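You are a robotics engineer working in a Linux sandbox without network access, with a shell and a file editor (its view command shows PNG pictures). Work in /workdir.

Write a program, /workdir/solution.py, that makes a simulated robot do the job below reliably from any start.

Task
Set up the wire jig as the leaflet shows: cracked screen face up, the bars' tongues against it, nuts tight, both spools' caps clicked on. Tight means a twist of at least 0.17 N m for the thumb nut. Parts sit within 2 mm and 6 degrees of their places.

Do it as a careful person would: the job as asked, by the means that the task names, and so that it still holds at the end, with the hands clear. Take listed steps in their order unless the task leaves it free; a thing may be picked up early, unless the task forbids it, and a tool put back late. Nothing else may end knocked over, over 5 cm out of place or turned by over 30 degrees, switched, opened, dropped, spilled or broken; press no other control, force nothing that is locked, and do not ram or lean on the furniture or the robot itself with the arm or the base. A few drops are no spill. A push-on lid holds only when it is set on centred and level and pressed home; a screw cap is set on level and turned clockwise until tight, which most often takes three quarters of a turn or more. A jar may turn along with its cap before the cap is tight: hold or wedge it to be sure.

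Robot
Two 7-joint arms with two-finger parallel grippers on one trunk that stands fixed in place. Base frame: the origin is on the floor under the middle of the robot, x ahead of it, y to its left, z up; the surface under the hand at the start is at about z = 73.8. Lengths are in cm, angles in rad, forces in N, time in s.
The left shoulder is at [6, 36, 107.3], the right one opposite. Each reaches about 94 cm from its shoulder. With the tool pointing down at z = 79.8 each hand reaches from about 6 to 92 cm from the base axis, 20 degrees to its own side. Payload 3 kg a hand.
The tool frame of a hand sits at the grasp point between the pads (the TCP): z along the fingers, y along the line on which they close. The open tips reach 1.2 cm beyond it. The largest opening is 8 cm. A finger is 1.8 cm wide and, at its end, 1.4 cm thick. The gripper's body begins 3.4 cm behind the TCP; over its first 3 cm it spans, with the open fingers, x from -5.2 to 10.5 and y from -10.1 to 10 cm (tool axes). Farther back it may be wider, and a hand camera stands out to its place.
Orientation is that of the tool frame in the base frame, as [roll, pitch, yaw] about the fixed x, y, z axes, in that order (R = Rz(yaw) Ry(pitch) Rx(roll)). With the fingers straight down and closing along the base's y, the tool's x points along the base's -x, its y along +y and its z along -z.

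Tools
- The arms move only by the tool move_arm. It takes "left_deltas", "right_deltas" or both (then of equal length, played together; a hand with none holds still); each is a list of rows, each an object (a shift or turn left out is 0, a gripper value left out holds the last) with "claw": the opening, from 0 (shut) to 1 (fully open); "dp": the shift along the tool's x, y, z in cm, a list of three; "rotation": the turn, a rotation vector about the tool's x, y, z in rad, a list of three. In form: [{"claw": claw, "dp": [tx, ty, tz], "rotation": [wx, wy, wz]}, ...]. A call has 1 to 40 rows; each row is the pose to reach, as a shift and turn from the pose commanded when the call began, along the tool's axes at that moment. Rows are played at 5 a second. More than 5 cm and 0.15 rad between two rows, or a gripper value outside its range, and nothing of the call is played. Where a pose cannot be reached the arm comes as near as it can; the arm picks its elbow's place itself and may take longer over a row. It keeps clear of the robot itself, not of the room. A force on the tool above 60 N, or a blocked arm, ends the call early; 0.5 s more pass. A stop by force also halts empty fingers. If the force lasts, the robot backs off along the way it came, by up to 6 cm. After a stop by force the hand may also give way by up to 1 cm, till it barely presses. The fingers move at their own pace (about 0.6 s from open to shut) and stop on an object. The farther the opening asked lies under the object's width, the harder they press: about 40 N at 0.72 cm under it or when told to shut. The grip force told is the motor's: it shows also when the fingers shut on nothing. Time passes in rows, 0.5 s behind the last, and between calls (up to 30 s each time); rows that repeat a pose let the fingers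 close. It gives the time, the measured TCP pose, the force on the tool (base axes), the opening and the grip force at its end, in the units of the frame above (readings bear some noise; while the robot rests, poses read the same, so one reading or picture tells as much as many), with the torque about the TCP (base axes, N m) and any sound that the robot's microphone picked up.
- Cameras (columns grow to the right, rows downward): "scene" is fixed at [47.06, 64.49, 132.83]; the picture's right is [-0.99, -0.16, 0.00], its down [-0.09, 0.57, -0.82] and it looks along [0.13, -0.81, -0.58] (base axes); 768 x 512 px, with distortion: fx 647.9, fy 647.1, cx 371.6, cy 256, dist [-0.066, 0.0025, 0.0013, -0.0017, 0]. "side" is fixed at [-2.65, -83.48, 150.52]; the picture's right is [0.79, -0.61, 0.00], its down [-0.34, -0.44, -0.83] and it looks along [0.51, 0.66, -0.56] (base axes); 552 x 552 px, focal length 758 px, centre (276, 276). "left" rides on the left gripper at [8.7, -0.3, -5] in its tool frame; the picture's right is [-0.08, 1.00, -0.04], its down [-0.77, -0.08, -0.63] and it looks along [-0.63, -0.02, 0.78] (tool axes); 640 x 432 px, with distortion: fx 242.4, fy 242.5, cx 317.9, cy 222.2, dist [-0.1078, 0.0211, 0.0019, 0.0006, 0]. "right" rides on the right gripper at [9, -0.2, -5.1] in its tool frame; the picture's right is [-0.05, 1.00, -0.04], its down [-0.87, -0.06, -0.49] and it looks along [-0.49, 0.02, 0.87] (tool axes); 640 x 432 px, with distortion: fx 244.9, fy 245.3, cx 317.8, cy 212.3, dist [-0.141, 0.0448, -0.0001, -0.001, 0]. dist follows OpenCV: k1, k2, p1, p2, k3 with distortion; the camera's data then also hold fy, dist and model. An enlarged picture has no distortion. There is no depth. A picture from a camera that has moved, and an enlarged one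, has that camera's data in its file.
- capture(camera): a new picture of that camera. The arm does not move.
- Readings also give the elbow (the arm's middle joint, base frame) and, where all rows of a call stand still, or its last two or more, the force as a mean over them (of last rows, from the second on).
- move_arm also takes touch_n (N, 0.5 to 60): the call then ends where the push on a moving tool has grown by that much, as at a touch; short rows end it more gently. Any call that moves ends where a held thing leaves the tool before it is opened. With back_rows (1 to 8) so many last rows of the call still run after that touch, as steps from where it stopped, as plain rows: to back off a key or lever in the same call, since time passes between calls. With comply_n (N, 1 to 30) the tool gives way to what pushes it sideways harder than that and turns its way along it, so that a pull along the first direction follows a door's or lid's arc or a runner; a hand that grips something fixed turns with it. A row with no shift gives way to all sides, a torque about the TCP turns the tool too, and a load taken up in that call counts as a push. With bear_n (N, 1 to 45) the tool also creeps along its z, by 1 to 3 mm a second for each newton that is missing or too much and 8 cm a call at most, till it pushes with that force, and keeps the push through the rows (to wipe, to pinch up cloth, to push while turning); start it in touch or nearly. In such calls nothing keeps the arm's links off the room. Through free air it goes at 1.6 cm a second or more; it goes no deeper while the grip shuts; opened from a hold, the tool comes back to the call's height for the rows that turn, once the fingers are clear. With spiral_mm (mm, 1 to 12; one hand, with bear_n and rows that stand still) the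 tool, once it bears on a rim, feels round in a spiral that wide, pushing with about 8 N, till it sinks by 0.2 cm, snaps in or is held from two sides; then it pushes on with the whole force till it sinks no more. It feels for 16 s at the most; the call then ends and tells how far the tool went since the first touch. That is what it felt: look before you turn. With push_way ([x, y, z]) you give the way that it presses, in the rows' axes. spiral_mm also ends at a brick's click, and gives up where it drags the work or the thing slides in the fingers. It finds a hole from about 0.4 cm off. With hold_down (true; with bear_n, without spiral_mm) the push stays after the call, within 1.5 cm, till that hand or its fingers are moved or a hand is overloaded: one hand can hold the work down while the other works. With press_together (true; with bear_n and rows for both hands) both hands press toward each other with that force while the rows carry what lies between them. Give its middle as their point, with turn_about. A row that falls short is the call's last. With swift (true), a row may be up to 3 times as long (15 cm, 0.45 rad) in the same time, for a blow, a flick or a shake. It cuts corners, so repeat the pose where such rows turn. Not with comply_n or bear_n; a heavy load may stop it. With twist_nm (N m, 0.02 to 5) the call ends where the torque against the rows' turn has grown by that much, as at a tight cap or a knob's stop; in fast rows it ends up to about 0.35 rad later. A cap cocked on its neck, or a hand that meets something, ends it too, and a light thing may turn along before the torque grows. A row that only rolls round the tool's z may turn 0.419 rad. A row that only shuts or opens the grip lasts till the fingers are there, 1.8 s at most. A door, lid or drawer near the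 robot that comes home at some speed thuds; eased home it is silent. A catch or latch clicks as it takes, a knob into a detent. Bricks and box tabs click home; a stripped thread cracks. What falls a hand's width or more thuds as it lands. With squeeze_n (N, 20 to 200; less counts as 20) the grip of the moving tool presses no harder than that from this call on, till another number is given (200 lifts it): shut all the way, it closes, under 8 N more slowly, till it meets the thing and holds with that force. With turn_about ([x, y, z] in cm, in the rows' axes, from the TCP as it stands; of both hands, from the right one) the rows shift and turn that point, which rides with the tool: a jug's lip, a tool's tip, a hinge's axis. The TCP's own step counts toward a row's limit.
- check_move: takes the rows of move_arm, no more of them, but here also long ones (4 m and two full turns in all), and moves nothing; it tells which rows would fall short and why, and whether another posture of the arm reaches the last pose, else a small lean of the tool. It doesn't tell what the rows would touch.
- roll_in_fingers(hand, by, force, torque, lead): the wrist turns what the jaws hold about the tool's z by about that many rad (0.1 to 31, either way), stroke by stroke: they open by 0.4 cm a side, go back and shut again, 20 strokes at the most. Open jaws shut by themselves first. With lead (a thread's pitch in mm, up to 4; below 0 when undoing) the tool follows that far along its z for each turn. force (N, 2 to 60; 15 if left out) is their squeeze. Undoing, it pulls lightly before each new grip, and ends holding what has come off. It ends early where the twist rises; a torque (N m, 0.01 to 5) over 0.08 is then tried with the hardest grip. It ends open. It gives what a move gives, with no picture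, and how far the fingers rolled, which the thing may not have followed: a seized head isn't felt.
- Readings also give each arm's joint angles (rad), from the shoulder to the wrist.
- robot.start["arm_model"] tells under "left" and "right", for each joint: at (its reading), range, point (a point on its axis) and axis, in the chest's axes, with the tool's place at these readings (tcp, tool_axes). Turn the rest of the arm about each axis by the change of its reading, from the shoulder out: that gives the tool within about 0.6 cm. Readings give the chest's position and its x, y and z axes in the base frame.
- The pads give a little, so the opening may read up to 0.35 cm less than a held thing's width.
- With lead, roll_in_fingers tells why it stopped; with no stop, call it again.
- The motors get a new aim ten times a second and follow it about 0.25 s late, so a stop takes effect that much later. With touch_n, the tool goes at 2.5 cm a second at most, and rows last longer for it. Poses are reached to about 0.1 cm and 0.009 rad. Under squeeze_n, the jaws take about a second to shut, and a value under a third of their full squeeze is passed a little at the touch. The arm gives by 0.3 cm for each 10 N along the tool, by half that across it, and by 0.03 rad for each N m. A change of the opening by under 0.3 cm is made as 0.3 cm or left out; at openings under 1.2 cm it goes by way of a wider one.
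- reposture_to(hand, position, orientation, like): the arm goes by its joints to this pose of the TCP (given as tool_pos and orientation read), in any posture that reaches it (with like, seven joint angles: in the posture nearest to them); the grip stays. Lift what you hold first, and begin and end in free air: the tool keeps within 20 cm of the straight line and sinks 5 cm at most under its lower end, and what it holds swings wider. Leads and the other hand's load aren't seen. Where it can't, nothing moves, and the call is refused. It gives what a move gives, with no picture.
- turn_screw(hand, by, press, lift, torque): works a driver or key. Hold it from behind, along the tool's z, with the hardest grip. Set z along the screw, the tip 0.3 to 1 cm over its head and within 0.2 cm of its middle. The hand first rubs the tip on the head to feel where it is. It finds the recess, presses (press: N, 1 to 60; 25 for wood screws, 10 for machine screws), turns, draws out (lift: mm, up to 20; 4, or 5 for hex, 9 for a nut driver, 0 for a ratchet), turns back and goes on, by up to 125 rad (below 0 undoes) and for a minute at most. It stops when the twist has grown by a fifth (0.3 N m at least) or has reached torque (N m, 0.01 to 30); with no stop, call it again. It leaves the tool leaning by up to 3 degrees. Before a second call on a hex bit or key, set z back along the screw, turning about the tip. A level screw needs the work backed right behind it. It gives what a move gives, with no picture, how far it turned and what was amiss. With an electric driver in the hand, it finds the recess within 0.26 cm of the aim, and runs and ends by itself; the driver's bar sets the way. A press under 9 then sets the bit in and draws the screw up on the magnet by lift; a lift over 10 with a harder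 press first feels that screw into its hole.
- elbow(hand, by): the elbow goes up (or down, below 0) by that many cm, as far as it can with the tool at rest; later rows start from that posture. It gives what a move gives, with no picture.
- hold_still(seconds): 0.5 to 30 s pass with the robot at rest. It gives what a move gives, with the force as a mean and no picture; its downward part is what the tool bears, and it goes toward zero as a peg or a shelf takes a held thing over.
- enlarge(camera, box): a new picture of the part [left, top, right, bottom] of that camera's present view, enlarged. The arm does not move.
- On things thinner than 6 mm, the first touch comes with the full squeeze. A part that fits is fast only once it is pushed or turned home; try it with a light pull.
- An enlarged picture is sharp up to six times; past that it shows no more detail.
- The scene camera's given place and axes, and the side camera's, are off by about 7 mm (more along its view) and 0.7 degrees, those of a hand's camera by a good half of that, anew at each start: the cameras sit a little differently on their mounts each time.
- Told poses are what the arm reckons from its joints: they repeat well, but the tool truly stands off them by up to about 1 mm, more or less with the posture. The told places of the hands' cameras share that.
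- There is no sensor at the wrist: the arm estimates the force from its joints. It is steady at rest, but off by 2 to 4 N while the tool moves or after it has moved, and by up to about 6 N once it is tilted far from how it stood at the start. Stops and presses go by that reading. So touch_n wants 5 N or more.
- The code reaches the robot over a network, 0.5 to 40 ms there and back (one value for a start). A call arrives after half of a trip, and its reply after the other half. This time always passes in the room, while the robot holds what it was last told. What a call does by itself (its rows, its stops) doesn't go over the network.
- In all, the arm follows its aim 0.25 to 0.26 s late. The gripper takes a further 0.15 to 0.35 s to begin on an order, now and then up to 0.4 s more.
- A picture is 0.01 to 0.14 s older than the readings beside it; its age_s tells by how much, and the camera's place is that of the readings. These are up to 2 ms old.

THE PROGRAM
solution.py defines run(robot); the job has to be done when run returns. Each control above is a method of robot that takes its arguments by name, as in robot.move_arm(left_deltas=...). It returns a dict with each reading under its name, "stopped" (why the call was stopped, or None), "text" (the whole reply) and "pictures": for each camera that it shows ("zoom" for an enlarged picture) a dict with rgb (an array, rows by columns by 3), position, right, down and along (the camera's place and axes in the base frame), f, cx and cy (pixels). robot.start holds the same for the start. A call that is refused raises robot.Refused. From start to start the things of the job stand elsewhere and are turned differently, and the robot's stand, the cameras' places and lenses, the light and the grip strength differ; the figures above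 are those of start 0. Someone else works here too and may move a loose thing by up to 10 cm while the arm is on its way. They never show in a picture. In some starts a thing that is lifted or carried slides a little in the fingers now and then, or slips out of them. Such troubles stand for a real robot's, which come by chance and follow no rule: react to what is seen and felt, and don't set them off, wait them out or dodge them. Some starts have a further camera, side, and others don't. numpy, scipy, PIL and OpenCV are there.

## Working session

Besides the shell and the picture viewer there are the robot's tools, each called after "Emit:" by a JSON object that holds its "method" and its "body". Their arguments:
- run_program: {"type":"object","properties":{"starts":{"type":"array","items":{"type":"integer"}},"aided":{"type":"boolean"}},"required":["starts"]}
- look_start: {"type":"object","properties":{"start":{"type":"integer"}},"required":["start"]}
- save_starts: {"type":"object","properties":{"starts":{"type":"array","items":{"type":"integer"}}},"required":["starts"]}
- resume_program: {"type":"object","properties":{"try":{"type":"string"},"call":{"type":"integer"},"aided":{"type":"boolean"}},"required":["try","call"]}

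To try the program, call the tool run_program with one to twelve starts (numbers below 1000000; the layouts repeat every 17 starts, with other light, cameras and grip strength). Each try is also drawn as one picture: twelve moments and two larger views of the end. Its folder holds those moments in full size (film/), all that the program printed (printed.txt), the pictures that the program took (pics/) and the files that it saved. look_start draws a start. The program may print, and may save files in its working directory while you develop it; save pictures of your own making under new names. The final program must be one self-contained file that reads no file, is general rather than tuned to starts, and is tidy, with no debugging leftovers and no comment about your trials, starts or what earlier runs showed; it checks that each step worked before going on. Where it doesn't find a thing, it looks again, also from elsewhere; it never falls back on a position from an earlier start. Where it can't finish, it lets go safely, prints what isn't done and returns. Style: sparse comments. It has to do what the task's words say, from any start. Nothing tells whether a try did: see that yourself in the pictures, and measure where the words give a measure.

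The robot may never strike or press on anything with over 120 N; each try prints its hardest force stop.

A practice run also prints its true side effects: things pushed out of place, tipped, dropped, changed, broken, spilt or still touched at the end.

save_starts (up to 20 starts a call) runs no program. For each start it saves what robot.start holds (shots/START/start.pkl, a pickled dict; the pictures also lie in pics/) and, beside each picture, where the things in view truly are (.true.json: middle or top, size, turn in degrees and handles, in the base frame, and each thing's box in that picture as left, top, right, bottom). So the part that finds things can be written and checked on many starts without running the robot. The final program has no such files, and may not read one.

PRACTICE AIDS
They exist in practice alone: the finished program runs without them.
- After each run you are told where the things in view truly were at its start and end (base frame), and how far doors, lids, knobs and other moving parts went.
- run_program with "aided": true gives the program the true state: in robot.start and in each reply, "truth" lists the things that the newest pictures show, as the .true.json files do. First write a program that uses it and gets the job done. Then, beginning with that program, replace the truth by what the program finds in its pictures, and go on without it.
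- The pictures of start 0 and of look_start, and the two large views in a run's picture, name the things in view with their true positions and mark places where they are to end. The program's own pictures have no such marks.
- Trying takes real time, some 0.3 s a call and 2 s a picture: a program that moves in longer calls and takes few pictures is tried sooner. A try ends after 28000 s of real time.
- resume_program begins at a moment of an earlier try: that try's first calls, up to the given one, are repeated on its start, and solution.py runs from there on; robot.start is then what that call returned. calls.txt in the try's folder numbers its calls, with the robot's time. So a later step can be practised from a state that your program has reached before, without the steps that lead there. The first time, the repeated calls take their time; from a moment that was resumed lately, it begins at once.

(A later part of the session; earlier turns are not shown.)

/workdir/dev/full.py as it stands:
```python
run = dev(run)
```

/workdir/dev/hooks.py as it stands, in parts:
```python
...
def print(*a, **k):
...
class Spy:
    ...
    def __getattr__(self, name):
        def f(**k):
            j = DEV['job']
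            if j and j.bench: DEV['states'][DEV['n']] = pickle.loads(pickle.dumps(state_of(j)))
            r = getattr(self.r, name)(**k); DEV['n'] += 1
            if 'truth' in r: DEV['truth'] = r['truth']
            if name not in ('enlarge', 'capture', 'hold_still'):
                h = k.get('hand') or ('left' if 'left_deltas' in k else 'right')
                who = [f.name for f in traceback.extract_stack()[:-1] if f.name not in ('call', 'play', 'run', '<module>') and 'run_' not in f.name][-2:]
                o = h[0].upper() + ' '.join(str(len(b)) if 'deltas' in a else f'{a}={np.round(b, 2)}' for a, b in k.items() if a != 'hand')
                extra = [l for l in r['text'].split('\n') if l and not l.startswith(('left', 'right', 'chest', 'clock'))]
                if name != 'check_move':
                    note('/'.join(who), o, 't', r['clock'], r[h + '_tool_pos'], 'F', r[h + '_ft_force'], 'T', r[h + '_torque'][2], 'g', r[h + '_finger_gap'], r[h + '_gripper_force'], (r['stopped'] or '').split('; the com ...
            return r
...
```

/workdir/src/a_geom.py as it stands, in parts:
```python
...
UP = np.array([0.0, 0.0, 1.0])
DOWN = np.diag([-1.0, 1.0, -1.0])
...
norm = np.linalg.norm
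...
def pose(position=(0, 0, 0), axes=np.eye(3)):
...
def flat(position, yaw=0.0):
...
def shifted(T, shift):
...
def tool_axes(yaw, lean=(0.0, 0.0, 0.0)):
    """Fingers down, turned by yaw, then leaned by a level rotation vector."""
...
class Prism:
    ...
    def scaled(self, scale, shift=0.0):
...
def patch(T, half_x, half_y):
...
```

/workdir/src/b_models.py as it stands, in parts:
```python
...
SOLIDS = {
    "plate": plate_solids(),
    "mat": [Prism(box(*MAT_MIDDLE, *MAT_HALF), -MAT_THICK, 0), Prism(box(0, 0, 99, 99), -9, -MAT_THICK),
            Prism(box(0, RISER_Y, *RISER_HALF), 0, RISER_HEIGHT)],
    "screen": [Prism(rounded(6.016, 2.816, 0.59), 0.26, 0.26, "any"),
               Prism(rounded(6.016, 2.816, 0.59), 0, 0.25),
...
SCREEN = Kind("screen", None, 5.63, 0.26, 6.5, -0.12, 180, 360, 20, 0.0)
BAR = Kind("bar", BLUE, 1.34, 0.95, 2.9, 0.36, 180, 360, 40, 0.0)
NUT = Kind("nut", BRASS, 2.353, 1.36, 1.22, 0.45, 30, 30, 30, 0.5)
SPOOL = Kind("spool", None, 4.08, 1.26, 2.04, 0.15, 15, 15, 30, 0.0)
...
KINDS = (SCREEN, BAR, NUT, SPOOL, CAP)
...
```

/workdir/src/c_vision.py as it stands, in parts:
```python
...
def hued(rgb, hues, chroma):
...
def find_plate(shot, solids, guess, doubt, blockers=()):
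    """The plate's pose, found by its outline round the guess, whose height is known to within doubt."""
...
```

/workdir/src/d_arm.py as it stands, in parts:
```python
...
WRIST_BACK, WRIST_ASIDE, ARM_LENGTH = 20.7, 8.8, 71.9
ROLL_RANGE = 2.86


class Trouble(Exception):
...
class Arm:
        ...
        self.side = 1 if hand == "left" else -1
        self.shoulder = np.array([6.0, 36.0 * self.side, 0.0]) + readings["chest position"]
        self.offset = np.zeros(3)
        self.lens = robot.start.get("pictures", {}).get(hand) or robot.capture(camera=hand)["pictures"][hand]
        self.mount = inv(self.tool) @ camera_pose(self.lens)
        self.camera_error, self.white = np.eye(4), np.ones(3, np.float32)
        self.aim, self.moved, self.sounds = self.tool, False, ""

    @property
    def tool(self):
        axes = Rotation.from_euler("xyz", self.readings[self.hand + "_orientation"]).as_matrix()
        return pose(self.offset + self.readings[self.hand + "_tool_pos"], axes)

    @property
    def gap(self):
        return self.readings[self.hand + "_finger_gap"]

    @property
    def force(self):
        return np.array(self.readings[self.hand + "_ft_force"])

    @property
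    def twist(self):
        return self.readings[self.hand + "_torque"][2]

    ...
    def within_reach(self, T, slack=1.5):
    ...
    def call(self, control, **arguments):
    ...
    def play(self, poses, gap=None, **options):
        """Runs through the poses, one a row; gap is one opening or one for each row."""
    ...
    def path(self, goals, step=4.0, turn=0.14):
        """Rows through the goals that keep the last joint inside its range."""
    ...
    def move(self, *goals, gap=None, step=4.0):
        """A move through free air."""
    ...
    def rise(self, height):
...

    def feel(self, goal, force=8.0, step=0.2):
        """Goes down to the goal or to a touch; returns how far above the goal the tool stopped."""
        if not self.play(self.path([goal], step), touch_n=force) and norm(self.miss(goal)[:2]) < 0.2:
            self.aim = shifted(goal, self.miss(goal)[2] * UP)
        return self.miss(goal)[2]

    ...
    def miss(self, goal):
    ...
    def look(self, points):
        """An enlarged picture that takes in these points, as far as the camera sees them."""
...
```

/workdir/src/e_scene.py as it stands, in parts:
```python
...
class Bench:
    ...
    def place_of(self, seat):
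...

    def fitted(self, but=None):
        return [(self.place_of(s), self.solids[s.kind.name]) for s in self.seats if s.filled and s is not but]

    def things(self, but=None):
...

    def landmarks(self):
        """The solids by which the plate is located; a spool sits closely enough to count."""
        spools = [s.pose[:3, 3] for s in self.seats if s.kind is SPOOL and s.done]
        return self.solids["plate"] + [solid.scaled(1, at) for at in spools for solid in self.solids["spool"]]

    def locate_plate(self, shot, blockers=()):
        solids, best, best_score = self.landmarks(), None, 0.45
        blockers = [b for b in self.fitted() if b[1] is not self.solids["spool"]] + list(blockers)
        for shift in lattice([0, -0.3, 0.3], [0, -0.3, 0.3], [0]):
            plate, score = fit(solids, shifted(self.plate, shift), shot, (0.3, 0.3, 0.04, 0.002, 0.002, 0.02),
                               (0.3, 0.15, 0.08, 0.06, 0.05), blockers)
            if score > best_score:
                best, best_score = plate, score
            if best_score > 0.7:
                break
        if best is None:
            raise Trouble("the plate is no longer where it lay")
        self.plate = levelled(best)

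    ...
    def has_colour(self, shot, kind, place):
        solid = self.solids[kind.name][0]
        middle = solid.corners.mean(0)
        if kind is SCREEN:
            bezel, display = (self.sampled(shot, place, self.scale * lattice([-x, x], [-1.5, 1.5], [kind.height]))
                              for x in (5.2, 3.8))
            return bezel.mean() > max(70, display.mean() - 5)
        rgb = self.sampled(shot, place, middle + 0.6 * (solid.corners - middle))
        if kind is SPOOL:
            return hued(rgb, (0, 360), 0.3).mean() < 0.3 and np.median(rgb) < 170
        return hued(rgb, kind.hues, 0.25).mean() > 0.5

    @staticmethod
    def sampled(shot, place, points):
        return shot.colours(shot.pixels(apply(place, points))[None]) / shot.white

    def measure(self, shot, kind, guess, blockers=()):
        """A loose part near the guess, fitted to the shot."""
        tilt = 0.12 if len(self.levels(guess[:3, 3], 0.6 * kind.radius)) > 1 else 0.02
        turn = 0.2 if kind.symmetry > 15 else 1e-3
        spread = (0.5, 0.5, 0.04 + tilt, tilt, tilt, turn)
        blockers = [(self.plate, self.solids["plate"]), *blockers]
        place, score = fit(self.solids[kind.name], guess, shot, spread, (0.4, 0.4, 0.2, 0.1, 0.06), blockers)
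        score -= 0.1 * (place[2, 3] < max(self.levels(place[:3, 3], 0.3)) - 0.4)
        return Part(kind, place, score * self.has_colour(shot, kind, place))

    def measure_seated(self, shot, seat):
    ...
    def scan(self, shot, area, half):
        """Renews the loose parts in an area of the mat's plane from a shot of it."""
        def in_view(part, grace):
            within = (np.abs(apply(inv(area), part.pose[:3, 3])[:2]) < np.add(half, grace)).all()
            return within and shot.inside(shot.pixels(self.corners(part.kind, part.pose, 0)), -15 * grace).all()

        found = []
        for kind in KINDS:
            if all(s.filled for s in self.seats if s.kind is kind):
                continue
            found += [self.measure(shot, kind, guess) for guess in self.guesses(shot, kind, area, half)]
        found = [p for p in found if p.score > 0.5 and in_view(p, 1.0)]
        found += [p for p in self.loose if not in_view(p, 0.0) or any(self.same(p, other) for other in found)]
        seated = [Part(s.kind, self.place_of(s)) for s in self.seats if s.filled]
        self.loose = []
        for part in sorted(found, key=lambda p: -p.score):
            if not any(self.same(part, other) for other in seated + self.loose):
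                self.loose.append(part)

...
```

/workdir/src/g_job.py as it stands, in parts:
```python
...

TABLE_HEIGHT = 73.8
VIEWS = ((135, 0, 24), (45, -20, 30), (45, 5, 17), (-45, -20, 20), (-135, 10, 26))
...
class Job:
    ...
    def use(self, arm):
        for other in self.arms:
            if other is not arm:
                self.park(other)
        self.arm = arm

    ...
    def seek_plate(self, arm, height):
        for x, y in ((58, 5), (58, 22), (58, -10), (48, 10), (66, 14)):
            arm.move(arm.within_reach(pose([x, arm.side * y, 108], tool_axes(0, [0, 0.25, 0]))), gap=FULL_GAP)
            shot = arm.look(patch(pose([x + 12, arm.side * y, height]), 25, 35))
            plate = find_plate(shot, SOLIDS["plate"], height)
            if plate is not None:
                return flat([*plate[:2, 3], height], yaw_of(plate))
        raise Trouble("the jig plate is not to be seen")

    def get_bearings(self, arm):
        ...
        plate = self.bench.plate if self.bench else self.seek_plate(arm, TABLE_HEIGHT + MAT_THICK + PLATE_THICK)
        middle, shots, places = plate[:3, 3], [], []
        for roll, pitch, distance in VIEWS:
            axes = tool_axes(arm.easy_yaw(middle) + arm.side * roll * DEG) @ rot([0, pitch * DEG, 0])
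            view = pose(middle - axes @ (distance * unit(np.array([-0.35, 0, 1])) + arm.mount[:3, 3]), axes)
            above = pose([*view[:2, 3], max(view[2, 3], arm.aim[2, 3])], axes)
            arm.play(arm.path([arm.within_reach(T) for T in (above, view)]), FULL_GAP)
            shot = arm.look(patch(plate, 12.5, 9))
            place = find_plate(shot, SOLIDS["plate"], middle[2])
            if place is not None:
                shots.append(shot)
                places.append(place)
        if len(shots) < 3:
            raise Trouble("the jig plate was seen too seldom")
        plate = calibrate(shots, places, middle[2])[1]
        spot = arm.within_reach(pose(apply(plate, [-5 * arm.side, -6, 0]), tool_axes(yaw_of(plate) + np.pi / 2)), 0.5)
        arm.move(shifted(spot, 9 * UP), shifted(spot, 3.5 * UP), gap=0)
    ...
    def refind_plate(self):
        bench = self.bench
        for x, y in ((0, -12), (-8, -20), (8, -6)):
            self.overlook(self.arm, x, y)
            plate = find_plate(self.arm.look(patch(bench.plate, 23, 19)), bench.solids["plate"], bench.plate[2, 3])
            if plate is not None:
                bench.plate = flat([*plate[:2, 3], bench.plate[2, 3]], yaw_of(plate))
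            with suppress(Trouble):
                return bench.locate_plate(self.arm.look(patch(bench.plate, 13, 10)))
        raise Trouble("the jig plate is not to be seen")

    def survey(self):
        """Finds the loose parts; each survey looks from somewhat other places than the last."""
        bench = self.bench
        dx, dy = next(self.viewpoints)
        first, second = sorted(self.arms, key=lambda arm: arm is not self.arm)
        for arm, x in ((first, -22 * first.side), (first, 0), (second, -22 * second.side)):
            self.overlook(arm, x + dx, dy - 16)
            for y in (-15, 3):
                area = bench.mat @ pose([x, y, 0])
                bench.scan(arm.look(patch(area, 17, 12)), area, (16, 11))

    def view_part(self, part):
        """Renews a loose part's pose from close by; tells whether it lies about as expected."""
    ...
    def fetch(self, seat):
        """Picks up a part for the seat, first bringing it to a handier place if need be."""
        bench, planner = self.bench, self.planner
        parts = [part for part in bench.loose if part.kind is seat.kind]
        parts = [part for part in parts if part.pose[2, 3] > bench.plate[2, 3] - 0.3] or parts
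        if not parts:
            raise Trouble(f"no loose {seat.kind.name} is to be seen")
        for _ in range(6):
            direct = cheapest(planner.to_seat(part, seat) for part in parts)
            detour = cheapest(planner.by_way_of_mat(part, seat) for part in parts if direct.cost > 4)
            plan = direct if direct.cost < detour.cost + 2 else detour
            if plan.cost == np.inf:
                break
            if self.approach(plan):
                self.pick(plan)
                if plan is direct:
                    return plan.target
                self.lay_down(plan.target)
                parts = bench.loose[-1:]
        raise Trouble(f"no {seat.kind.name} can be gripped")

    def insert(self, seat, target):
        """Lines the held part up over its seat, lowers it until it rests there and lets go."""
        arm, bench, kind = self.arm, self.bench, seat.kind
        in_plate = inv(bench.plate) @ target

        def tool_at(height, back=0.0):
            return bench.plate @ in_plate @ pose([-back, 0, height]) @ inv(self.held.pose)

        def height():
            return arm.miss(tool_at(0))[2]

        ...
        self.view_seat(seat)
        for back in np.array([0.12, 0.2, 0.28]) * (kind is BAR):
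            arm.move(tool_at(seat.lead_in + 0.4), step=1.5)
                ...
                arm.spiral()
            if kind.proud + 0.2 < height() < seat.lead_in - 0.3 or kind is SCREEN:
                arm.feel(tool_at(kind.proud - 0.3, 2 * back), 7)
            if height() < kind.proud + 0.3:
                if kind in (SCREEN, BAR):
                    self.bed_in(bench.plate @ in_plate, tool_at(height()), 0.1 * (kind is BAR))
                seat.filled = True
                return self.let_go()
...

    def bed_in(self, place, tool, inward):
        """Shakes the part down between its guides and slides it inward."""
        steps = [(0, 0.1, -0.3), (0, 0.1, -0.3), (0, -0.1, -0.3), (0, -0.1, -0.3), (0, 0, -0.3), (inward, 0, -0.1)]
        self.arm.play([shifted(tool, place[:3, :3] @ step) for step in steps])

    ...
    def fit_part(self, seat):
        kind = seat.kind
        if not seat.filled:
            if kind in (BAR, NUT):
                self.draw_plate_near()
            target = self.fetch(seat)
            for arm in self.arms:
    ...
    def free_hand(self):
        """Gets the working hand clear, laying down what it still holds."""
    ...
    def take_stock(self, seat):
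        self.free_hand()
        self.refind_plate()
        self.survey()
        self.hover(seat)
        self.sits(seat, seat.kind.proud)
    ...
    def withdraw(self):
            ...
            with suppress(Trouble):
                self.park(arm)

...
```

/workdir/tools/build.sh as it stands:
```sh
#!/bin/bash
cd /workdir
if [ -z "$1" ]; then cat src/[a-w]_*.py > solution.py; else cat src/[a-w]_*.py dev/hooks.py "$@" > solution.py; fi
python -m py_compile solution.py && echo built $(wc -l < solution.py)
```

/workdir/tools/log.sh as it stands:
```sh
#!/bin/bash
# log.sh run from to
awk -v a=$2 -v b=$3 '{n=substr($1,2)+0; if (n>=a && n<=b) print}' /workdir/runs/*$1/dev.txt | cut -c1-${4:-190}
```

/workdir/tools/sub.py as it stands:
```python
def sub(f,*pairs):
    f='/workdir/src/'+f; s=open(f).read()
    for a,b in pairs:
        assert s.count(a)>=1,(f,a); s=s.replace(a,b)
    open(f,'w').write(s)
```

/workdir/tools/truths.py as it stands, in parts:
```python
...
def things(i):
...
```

```bash
cd /workdir && tools/log.sh 020_start6 55 73 120 | grep -v fit; python - <<'E'
import sys; sys.path.insert(0,'tools')
from truths import things
import os
print([round([t for t in things(int(s)) if t['name']=='thumb nut'][0]['centre'][2]-0.68-0.56,1) for s in sorted(os.listdir('shots'),key=int)])
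E
python tools/show.py 020_start6 3 63r 64r 67r 68r 72r 73r
```

```text
[55] let_go/set_gap L2 t 103.1 [68.68, 32.13, 104.33] F [-1.1, -0.4, 1.5] T -0.12 g 7.98 0.0 
[56] rise/move L1 t 103.8 [68.71, 32.17, 107.82] F [-0.3, -0.2, 0.4] T -0.08 g 7.98 0.1 
[57] travel/move L8 t 106.1 [71.95, 10.28, 104.37] F [-1.4, -0.4, 0.3] T -0.08 g 7.98 0.0 
[61] travel/move L7 t 109.5 [76.05, 28.26, 104.35] F [-1.2, -0.5, 0.2] T -0.13 g 7.98 0.0 
[65] travel/move L8 t 116.5 [71.53, 8.52, 104.44] F [0.2, 0.2, 0.2] T -0.11 g 7.98 0.0 
[69] park/move L14 t 125.2 [40.02, 47.92, 107.91] F [0.6, -2.0, 1.0] T -0.06 g 7.98 0.0 
[70] travel/move R14 t 128.6 [74.46, -16.9, 104.26] F [1.5, -0.6, -0.7] T 0.01 g 7.97 0.0 
[73] SURVEY 1.009 12 bar[64.5, 30.2, 75.0]1.00 bar[77.7, 27.7, 75.0]0.82 bar[83.5, 30.8, 75.0]0.79 bar[72.3, 28.3, 75.0]
[73.9, 74.7, 74.2, 74.6, 74.7, 74.1, 74.5, 74.7, 74.9, 73.2, 74.6, 74.5, 73.7, 74.1, 73.5, 74.0, 74.2, 73.9, 73.5, 73.9, 73.5, 74.5, 73.9, 74.2, 74.9]
```

View /workdir/tmp/a.png

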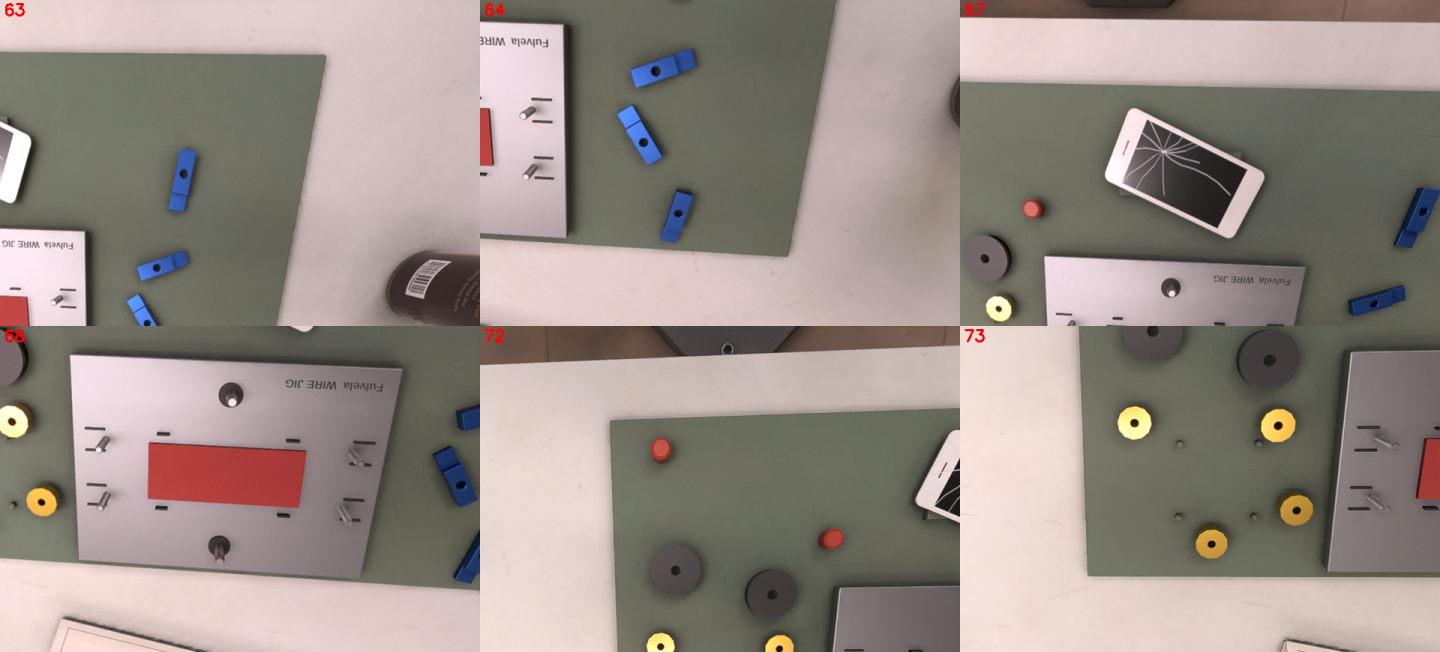

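```bash
cd /workdir && python - <<'E'
exec(open('tools/sub.py').read())
sub('e_scene.py',
('''    def landmarks(self):
        """The solids by which the plate is located; a spool sits closely enough to count."""
        spools = [s.pose[:3, 3] for s in self.seats if s.kind is SPOOL and s.done]
        return self.solids["plate"] + [solid.scaled(1, at) for at in spools for solid in self.solids["spool"]]

    def locate_plate(self, shot, blockers=()):
        solids, best, best_score = self.landmarks(), None, 0.45
        blockers = [b for b in self.fitted() if b[1] is not self.solids["spool"]] + list(blockers)
''','''    def locate_plate(self, shot, blockers=()):
        """Renews the plate's pose; a seated spool sits closely enough to count as part of it."""
        spools = [s for s in self.seats if s.kind is SPOOL and s.done]
        solids = self.solids["plate"] + [solid.scaled(1, s.pose[:3, 3]) for s in spools for solid in self.solids["spool"]]
        blockers, best, best_score = [*self.fitted(*spools), *blockers], None, 0.45
'''),
('''    def fitted(self, but=None):
        return [(self.place_of(s), self.solids[s.kind.name]) for s in self.seats if s.filled and s is not but]
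''','''    def fitted(self, *but):
        return [(self.place_of(s), self.solids[s.kind.name]) for s in self.seats if s.filled and s not in but]

    def wanted(self, kind):
        return sum(s.kind is kind and not s.filled for s in self.seats)

    def loose_ones(self, kind):
        return [part for part in self.loose if part.kind is kind]
'''),
('''        for kind in KINDS:
            if all(s.filled for s in self.seats if s.kind is kind):
                continue
''','''        for kind in filter(self.wanted, KINDS):
'''),
('''        return hued(rgb, kind.hues, 0.25).mean() > 0.5
''','''        glare = (rgb * shot.white)[..., :2].min(-1) > 245
        return (hued(rgb, kind.hues, 0.25) | glare & (kind is NUT)).mean() > 0.5
'''))
sub('d_arm.py',
('''    @property
    def wrist(self):
        """The last joint's angle from the middle of its range, counter-clockwise from above."""
        return self.side * (self.readings[self.hand + "_joint angles"][6] + np.pi / 4)
''','''    @property
    def joints(self):
        return np.array(self.readings[self.hand + "_joint angles"])

    @property
    def wrist(self):
        """The last joint's angle from the middle of its range, counter-clockwise from above."""
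        return self.side * (self.joints[6] + np.pi / 4)
'''),
('''    def feel(self, goal, force=8.0, step=0.2):
        """Goes down to the goal or to a touch; returns how far above the goal the tool stopped."""
        if not self.play(self.path([goal], step), touch_n=force)''','''    def park(self):
        goal = pose([40, 48 * self.side, 108], DOWN)
        if norm(self.miss(goal)[:3]) > 3:
            with suppress(Trouble):
                self.rise(102)
            self.move(goal)

    def straighten(self):
        """Brings the elbow back up if it has wandered to the side."""
        if np.abs(self.joints[[0, 2]]).max() > 1.2:
            self.park()
            self.call("reposture_to", hand=self.hand, position=self.readings[self.hand + "_tool_pos"],
                      orientation=self.readings[self.hand + "_orientation"], like=UPRIGHT)
            self.aim = self.tool

    def feel(self, goal, force=8.0, step=0.2, via=()):
        """Goes down to the goal or to a touch; returns how far above the goal the tool stopped."""
        if not self.play(self.path([*via, goal], step), touch_n=force)'''),
('ROLL_RANGE = 2.86\n','ROLL_RANGE = 2.86\nUPRIGHT = [0.0, -0.5, 0.0, 2.6, 0.0, 1.05, 0.0]\n'))
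sub('g_job.py',
('''    @staticmethod
    def park(arm):
        goal = pose([40, 48 * arm.side, 108], tool_axes(0))
        if norm(arm.miss(goal)[:3]) > 3:
            arm.move(arm.within_reach(shifted(arm.aim, max(0, 102 - arm.aim[2, 3]) * UP)), goal)

''',''),('self.park(other)','other.park()'),('self.park(arm)','arm.park()'),
('TABLE_HEIGHT = 73.8','TABLE_HEIGHT = 74.0'),
('''            shot = arm.look(patch(pose([x + 12, arm.side * y, height]), 25, 35))
            plate = find_plate(shot, SOLIDS["plate"], height)
''','''            area = flat([x + 12, arm.side * y, height], -np.pi / 2)
            plate = find_plate(arm.look(patch(area, 35, 25)), SOLIDS["plate"], area, 1.2)
'''),
('find_plate(shot, SOLIDS["plate"], middle[2])','find_plate(shot, SOLIDS["plate"], plate, 1.2)'),
('''            plate = find_plate(self.arm.look(patch(bench.plate, 23, 19)), bench.solids["plate"], bench.plate[2, 3])
''','''            shot = self.arm.look(patch(bench.plate, 23, 19))
            plate = find_plate(shot, bench.solids["plate"], bench.plate, 0.1, bench.fitted())
'''),
('''                bench.scan(arm.look(patch(area, 17, 12)), area, (16, 11))
''','''                bench.scan(arm.look(patch(area, 17, 12)), area, (16, 11))
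        bench.loose = [part for kind in KINDS for part in bench.loose_ones(kind)[:bench.wanted(kind)]]
'''),
('''        parts = [part for part in bench.loose if part.kind is seat.kind]
''','''        parts = bench.loose_ones(seat.kind)
'''),
('np.array([0.12, 0.2, 0.28])','np.array([0.1, 0.15, 0.2])'),
('''                arm.feel(tool_at(kind.proud - 0.3, 2 * back), 7)
            if height() < kind.proud + 0.3:
                if kind in (SCREEN, BAR):
                    self.bed_in(bench.plate @ in_plate, tool_at(height()), 0.1 * (kind is BAR))
''','''                arm.feel(tool_at(kind.proud - 0.3, back), 8, via=[tool_at(height() - 0.1, back)])
            if height() < kind.proud + 0.4:
                if kind in (SCREEN, BAR):
                    self.bed_in(bench.plate @ in_plate, tool_at(0), 0.1 * (kind is BAR))
'''),
('''        steps = [(0, 0.1, -0.3), (0, 0.1, -0.3), (0, -0.1, -0.3), (0, -0.1, -0.3), (0, 0, -0.3), (inward, 0, -0.1)]
''','''        steps = [(0, aside, -0.25) for aside in (0.1, 0.1, -0.1, -0.1, 0)] + [(inward, 0, -0.1)]
'''),
('''        kind = seat.kind
        if not seat.filled:
''','''        kind = seat.kind
        for arm in self.arms:
            arm.straighten()
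        if not seat.filled:
'''),
('''        self.free_hand()
        self.refind_plate()
''','''        self.free_hand()
        self.arm.straighten()
        self.refind_plate()
'''))
s=open('dev/hooks.py').read()
s=s.replace("r[h + '_gripper_force'], (r['stopped']","r[h + '_gripper_force'], 'J', *np.round(r[h + '_joint angles'], 1)[[0, 1, 2, 6]], (r['stopped']")
open('dev/hooks.py','w').write(s)
E
tools/log.sh 020_start0 58 74 150| grep -v fit;  tools/log.sh 020_start0 480 506 150| grep -v fit; tools/log.sh 020_start2 472 472 | head -3
```

```text
[58]    part screen 1.00 [54.041  0.544 75.096] d [-0.029  0.005  0.008] r [-0.2  0.2 -0. ] True
[58] PLAN screen 0.9 right pitch 0 w 5.7 at [54.041  0.544 75.096] to [69.236 -2.398 76.113]
[59] pick/move R1 t 111.5 [54.02, 0.45, 78.15] F [-0.3, 2.6, 1.8] T 0.01 g 6.59 0.1 
[60] pick/feel R5 touch_n=8 t 113.0 [53.98, 0.48, 76.18] F [0.3, 2.5, 2.3] T 0.14 g 6.59 0.0 
[61] pick/set_gap R2 squeeze_n=20 t 114.7 [54.0, 0.48, 76.18] F [0.2, 2.6, 2.2] T 0.13 g 5.6 18.5 
[62] travel/move R7 t 116.8 [69.21, -2.53, 78.36] F [-0.6, 1.8, -0.5] T -0.05 g 5.6 18.5 
[65] insert/move R1 t 118.7 [69.19, -2.51, 77.8] F [-0.1, 2.0, 1.0] T 0.0 g 5.6 18.7 
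[68] insert/move R1 t 120.6 [69.19, -2.51, 77.57] F [1.0, 2.1, 0.6] T 0.03 g 5.6 18.3 
[69] insert/feel R4 touch_n=7 t 122.1 [69.22, -2.56, 77.25] F [0.1, 2.4, 2.5] T -0.03 g 5.6 18.0 stopped in row 4 (right hand): touch
[70] insert/bed_in R6 t 123.8 [69.23, -2.59, 77.25] F [-0.5, 3.3, 4.2] T 0.06 g 5.6 18.3 
[71] let_go/set_gap R2 t 125.1 [69.2, -2.57, 77.13] F [0.0, 2.4, 2.7] T 0.06 g 6.5 0.0 
[72] rise/move R1 t 125.9 [69.18, -2.62, 80.6] F [-0.7, 1.7, 0.8] T -0.02 g 6.5 0.0 
[74] PRINT   sits cracked screen 0.97 [0.063 0.011 0.037] [-0.002  0.184 -0.333]
[480] insert/move R1 t 800.2 [75.02, -3.69, 80.47] F [0.1, 1.1, 1.9] T 0.04 g 1.44 19.7 
[483] insert/move R1 t 803.2 [74.99, -3.61, 80.22] F [0.3, 0.1, 1.9] T 0.16 g 1.44 19.6 
[484] insert/feel R4 touch_n=6 t 804.6 [75.07, -3.68, 79.44] F [-0.8, 0.3, 2.1] T 0.08 g 1.44 19.9 
[485] insert/feel R3 touch_n=7 t 806.1 [75.09, -3.66, 79.2] F [-1.0, -0.3, 3.3] T 0.16 g 1.44 19.3 stopped in row 3 (right hand): touch
[486] let_go/set_gap R2 t 807.4 [75.09, -3.66, 79.2] F [-0.7, -0.4, 3.0] T 0.14 g 2.34 0.0 
[487] rise/move R1 t 808.1 [75.08, -3.69, 82.69] F [-1.2, -1.0, 1.0] T 0.03 g 2.34 0.1 
[489] PRINT   sits far cap 0.91 [-0.008 -0.004  0.159] [0.119 0.123 0.   ]
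[490] travel/move R4 t 811.7 [75.14, -3.66, 81.78] F [0.8, -0.4, 1.6] T 0.1 g 0.0 31.3 
[491] press_home/set_gap R2 t 812.6 [75.15, -3.67, 81.82] F [0.7, -0.4, 1.6] T 0.09 g 0.0 31.0 
[492] press_home/feel R10 touch_n=6 t 815.0 [75.17, -3.61, 80.26] F [-1.4, 0.7, 2.3] T -0.05 g 0.0 31.0 stopped in row 10 (right hand): touch
[503] press_home/move R6 t 824.2 [75.1, -3.63, 82.77] F [-1.0, 1.0, -0.3] T -0.1 g 0.0 31.3 
[504] press_home/set_gap R2 t 825.5 [75.11, -3.63, 82.78] F [-0.9, 1.0, -0.2] T -0.11 g 3.58 0.0 
[506] PRINT   sits far cap 0.85 [-0.011 -0.038  0.042] [ 0.093  0.228 -0.   ]
[472]    fit ['plate'] 0.41 [62.566 10.871 76.199] d [-0.069  0.05   0.007] r [ 0.  -0.   0.2]
[472]    fit ['plate'] 0.41 [62.563 10.879 76.202] d [0.228 0.058 0.01 ] r [ 0.  -0.   0.2]
[472]    fit ['plate'] 0.37 [62.613 10.846 76.201] d [-0.322  0.025  0.009] r [ 0.  -0.  -0.1]
```

```bash
cd /workdir && tools/build.sh dev/full.py && python -m pyflakes solution.py 2>/dev/null | head
```

```text
built 1456
```

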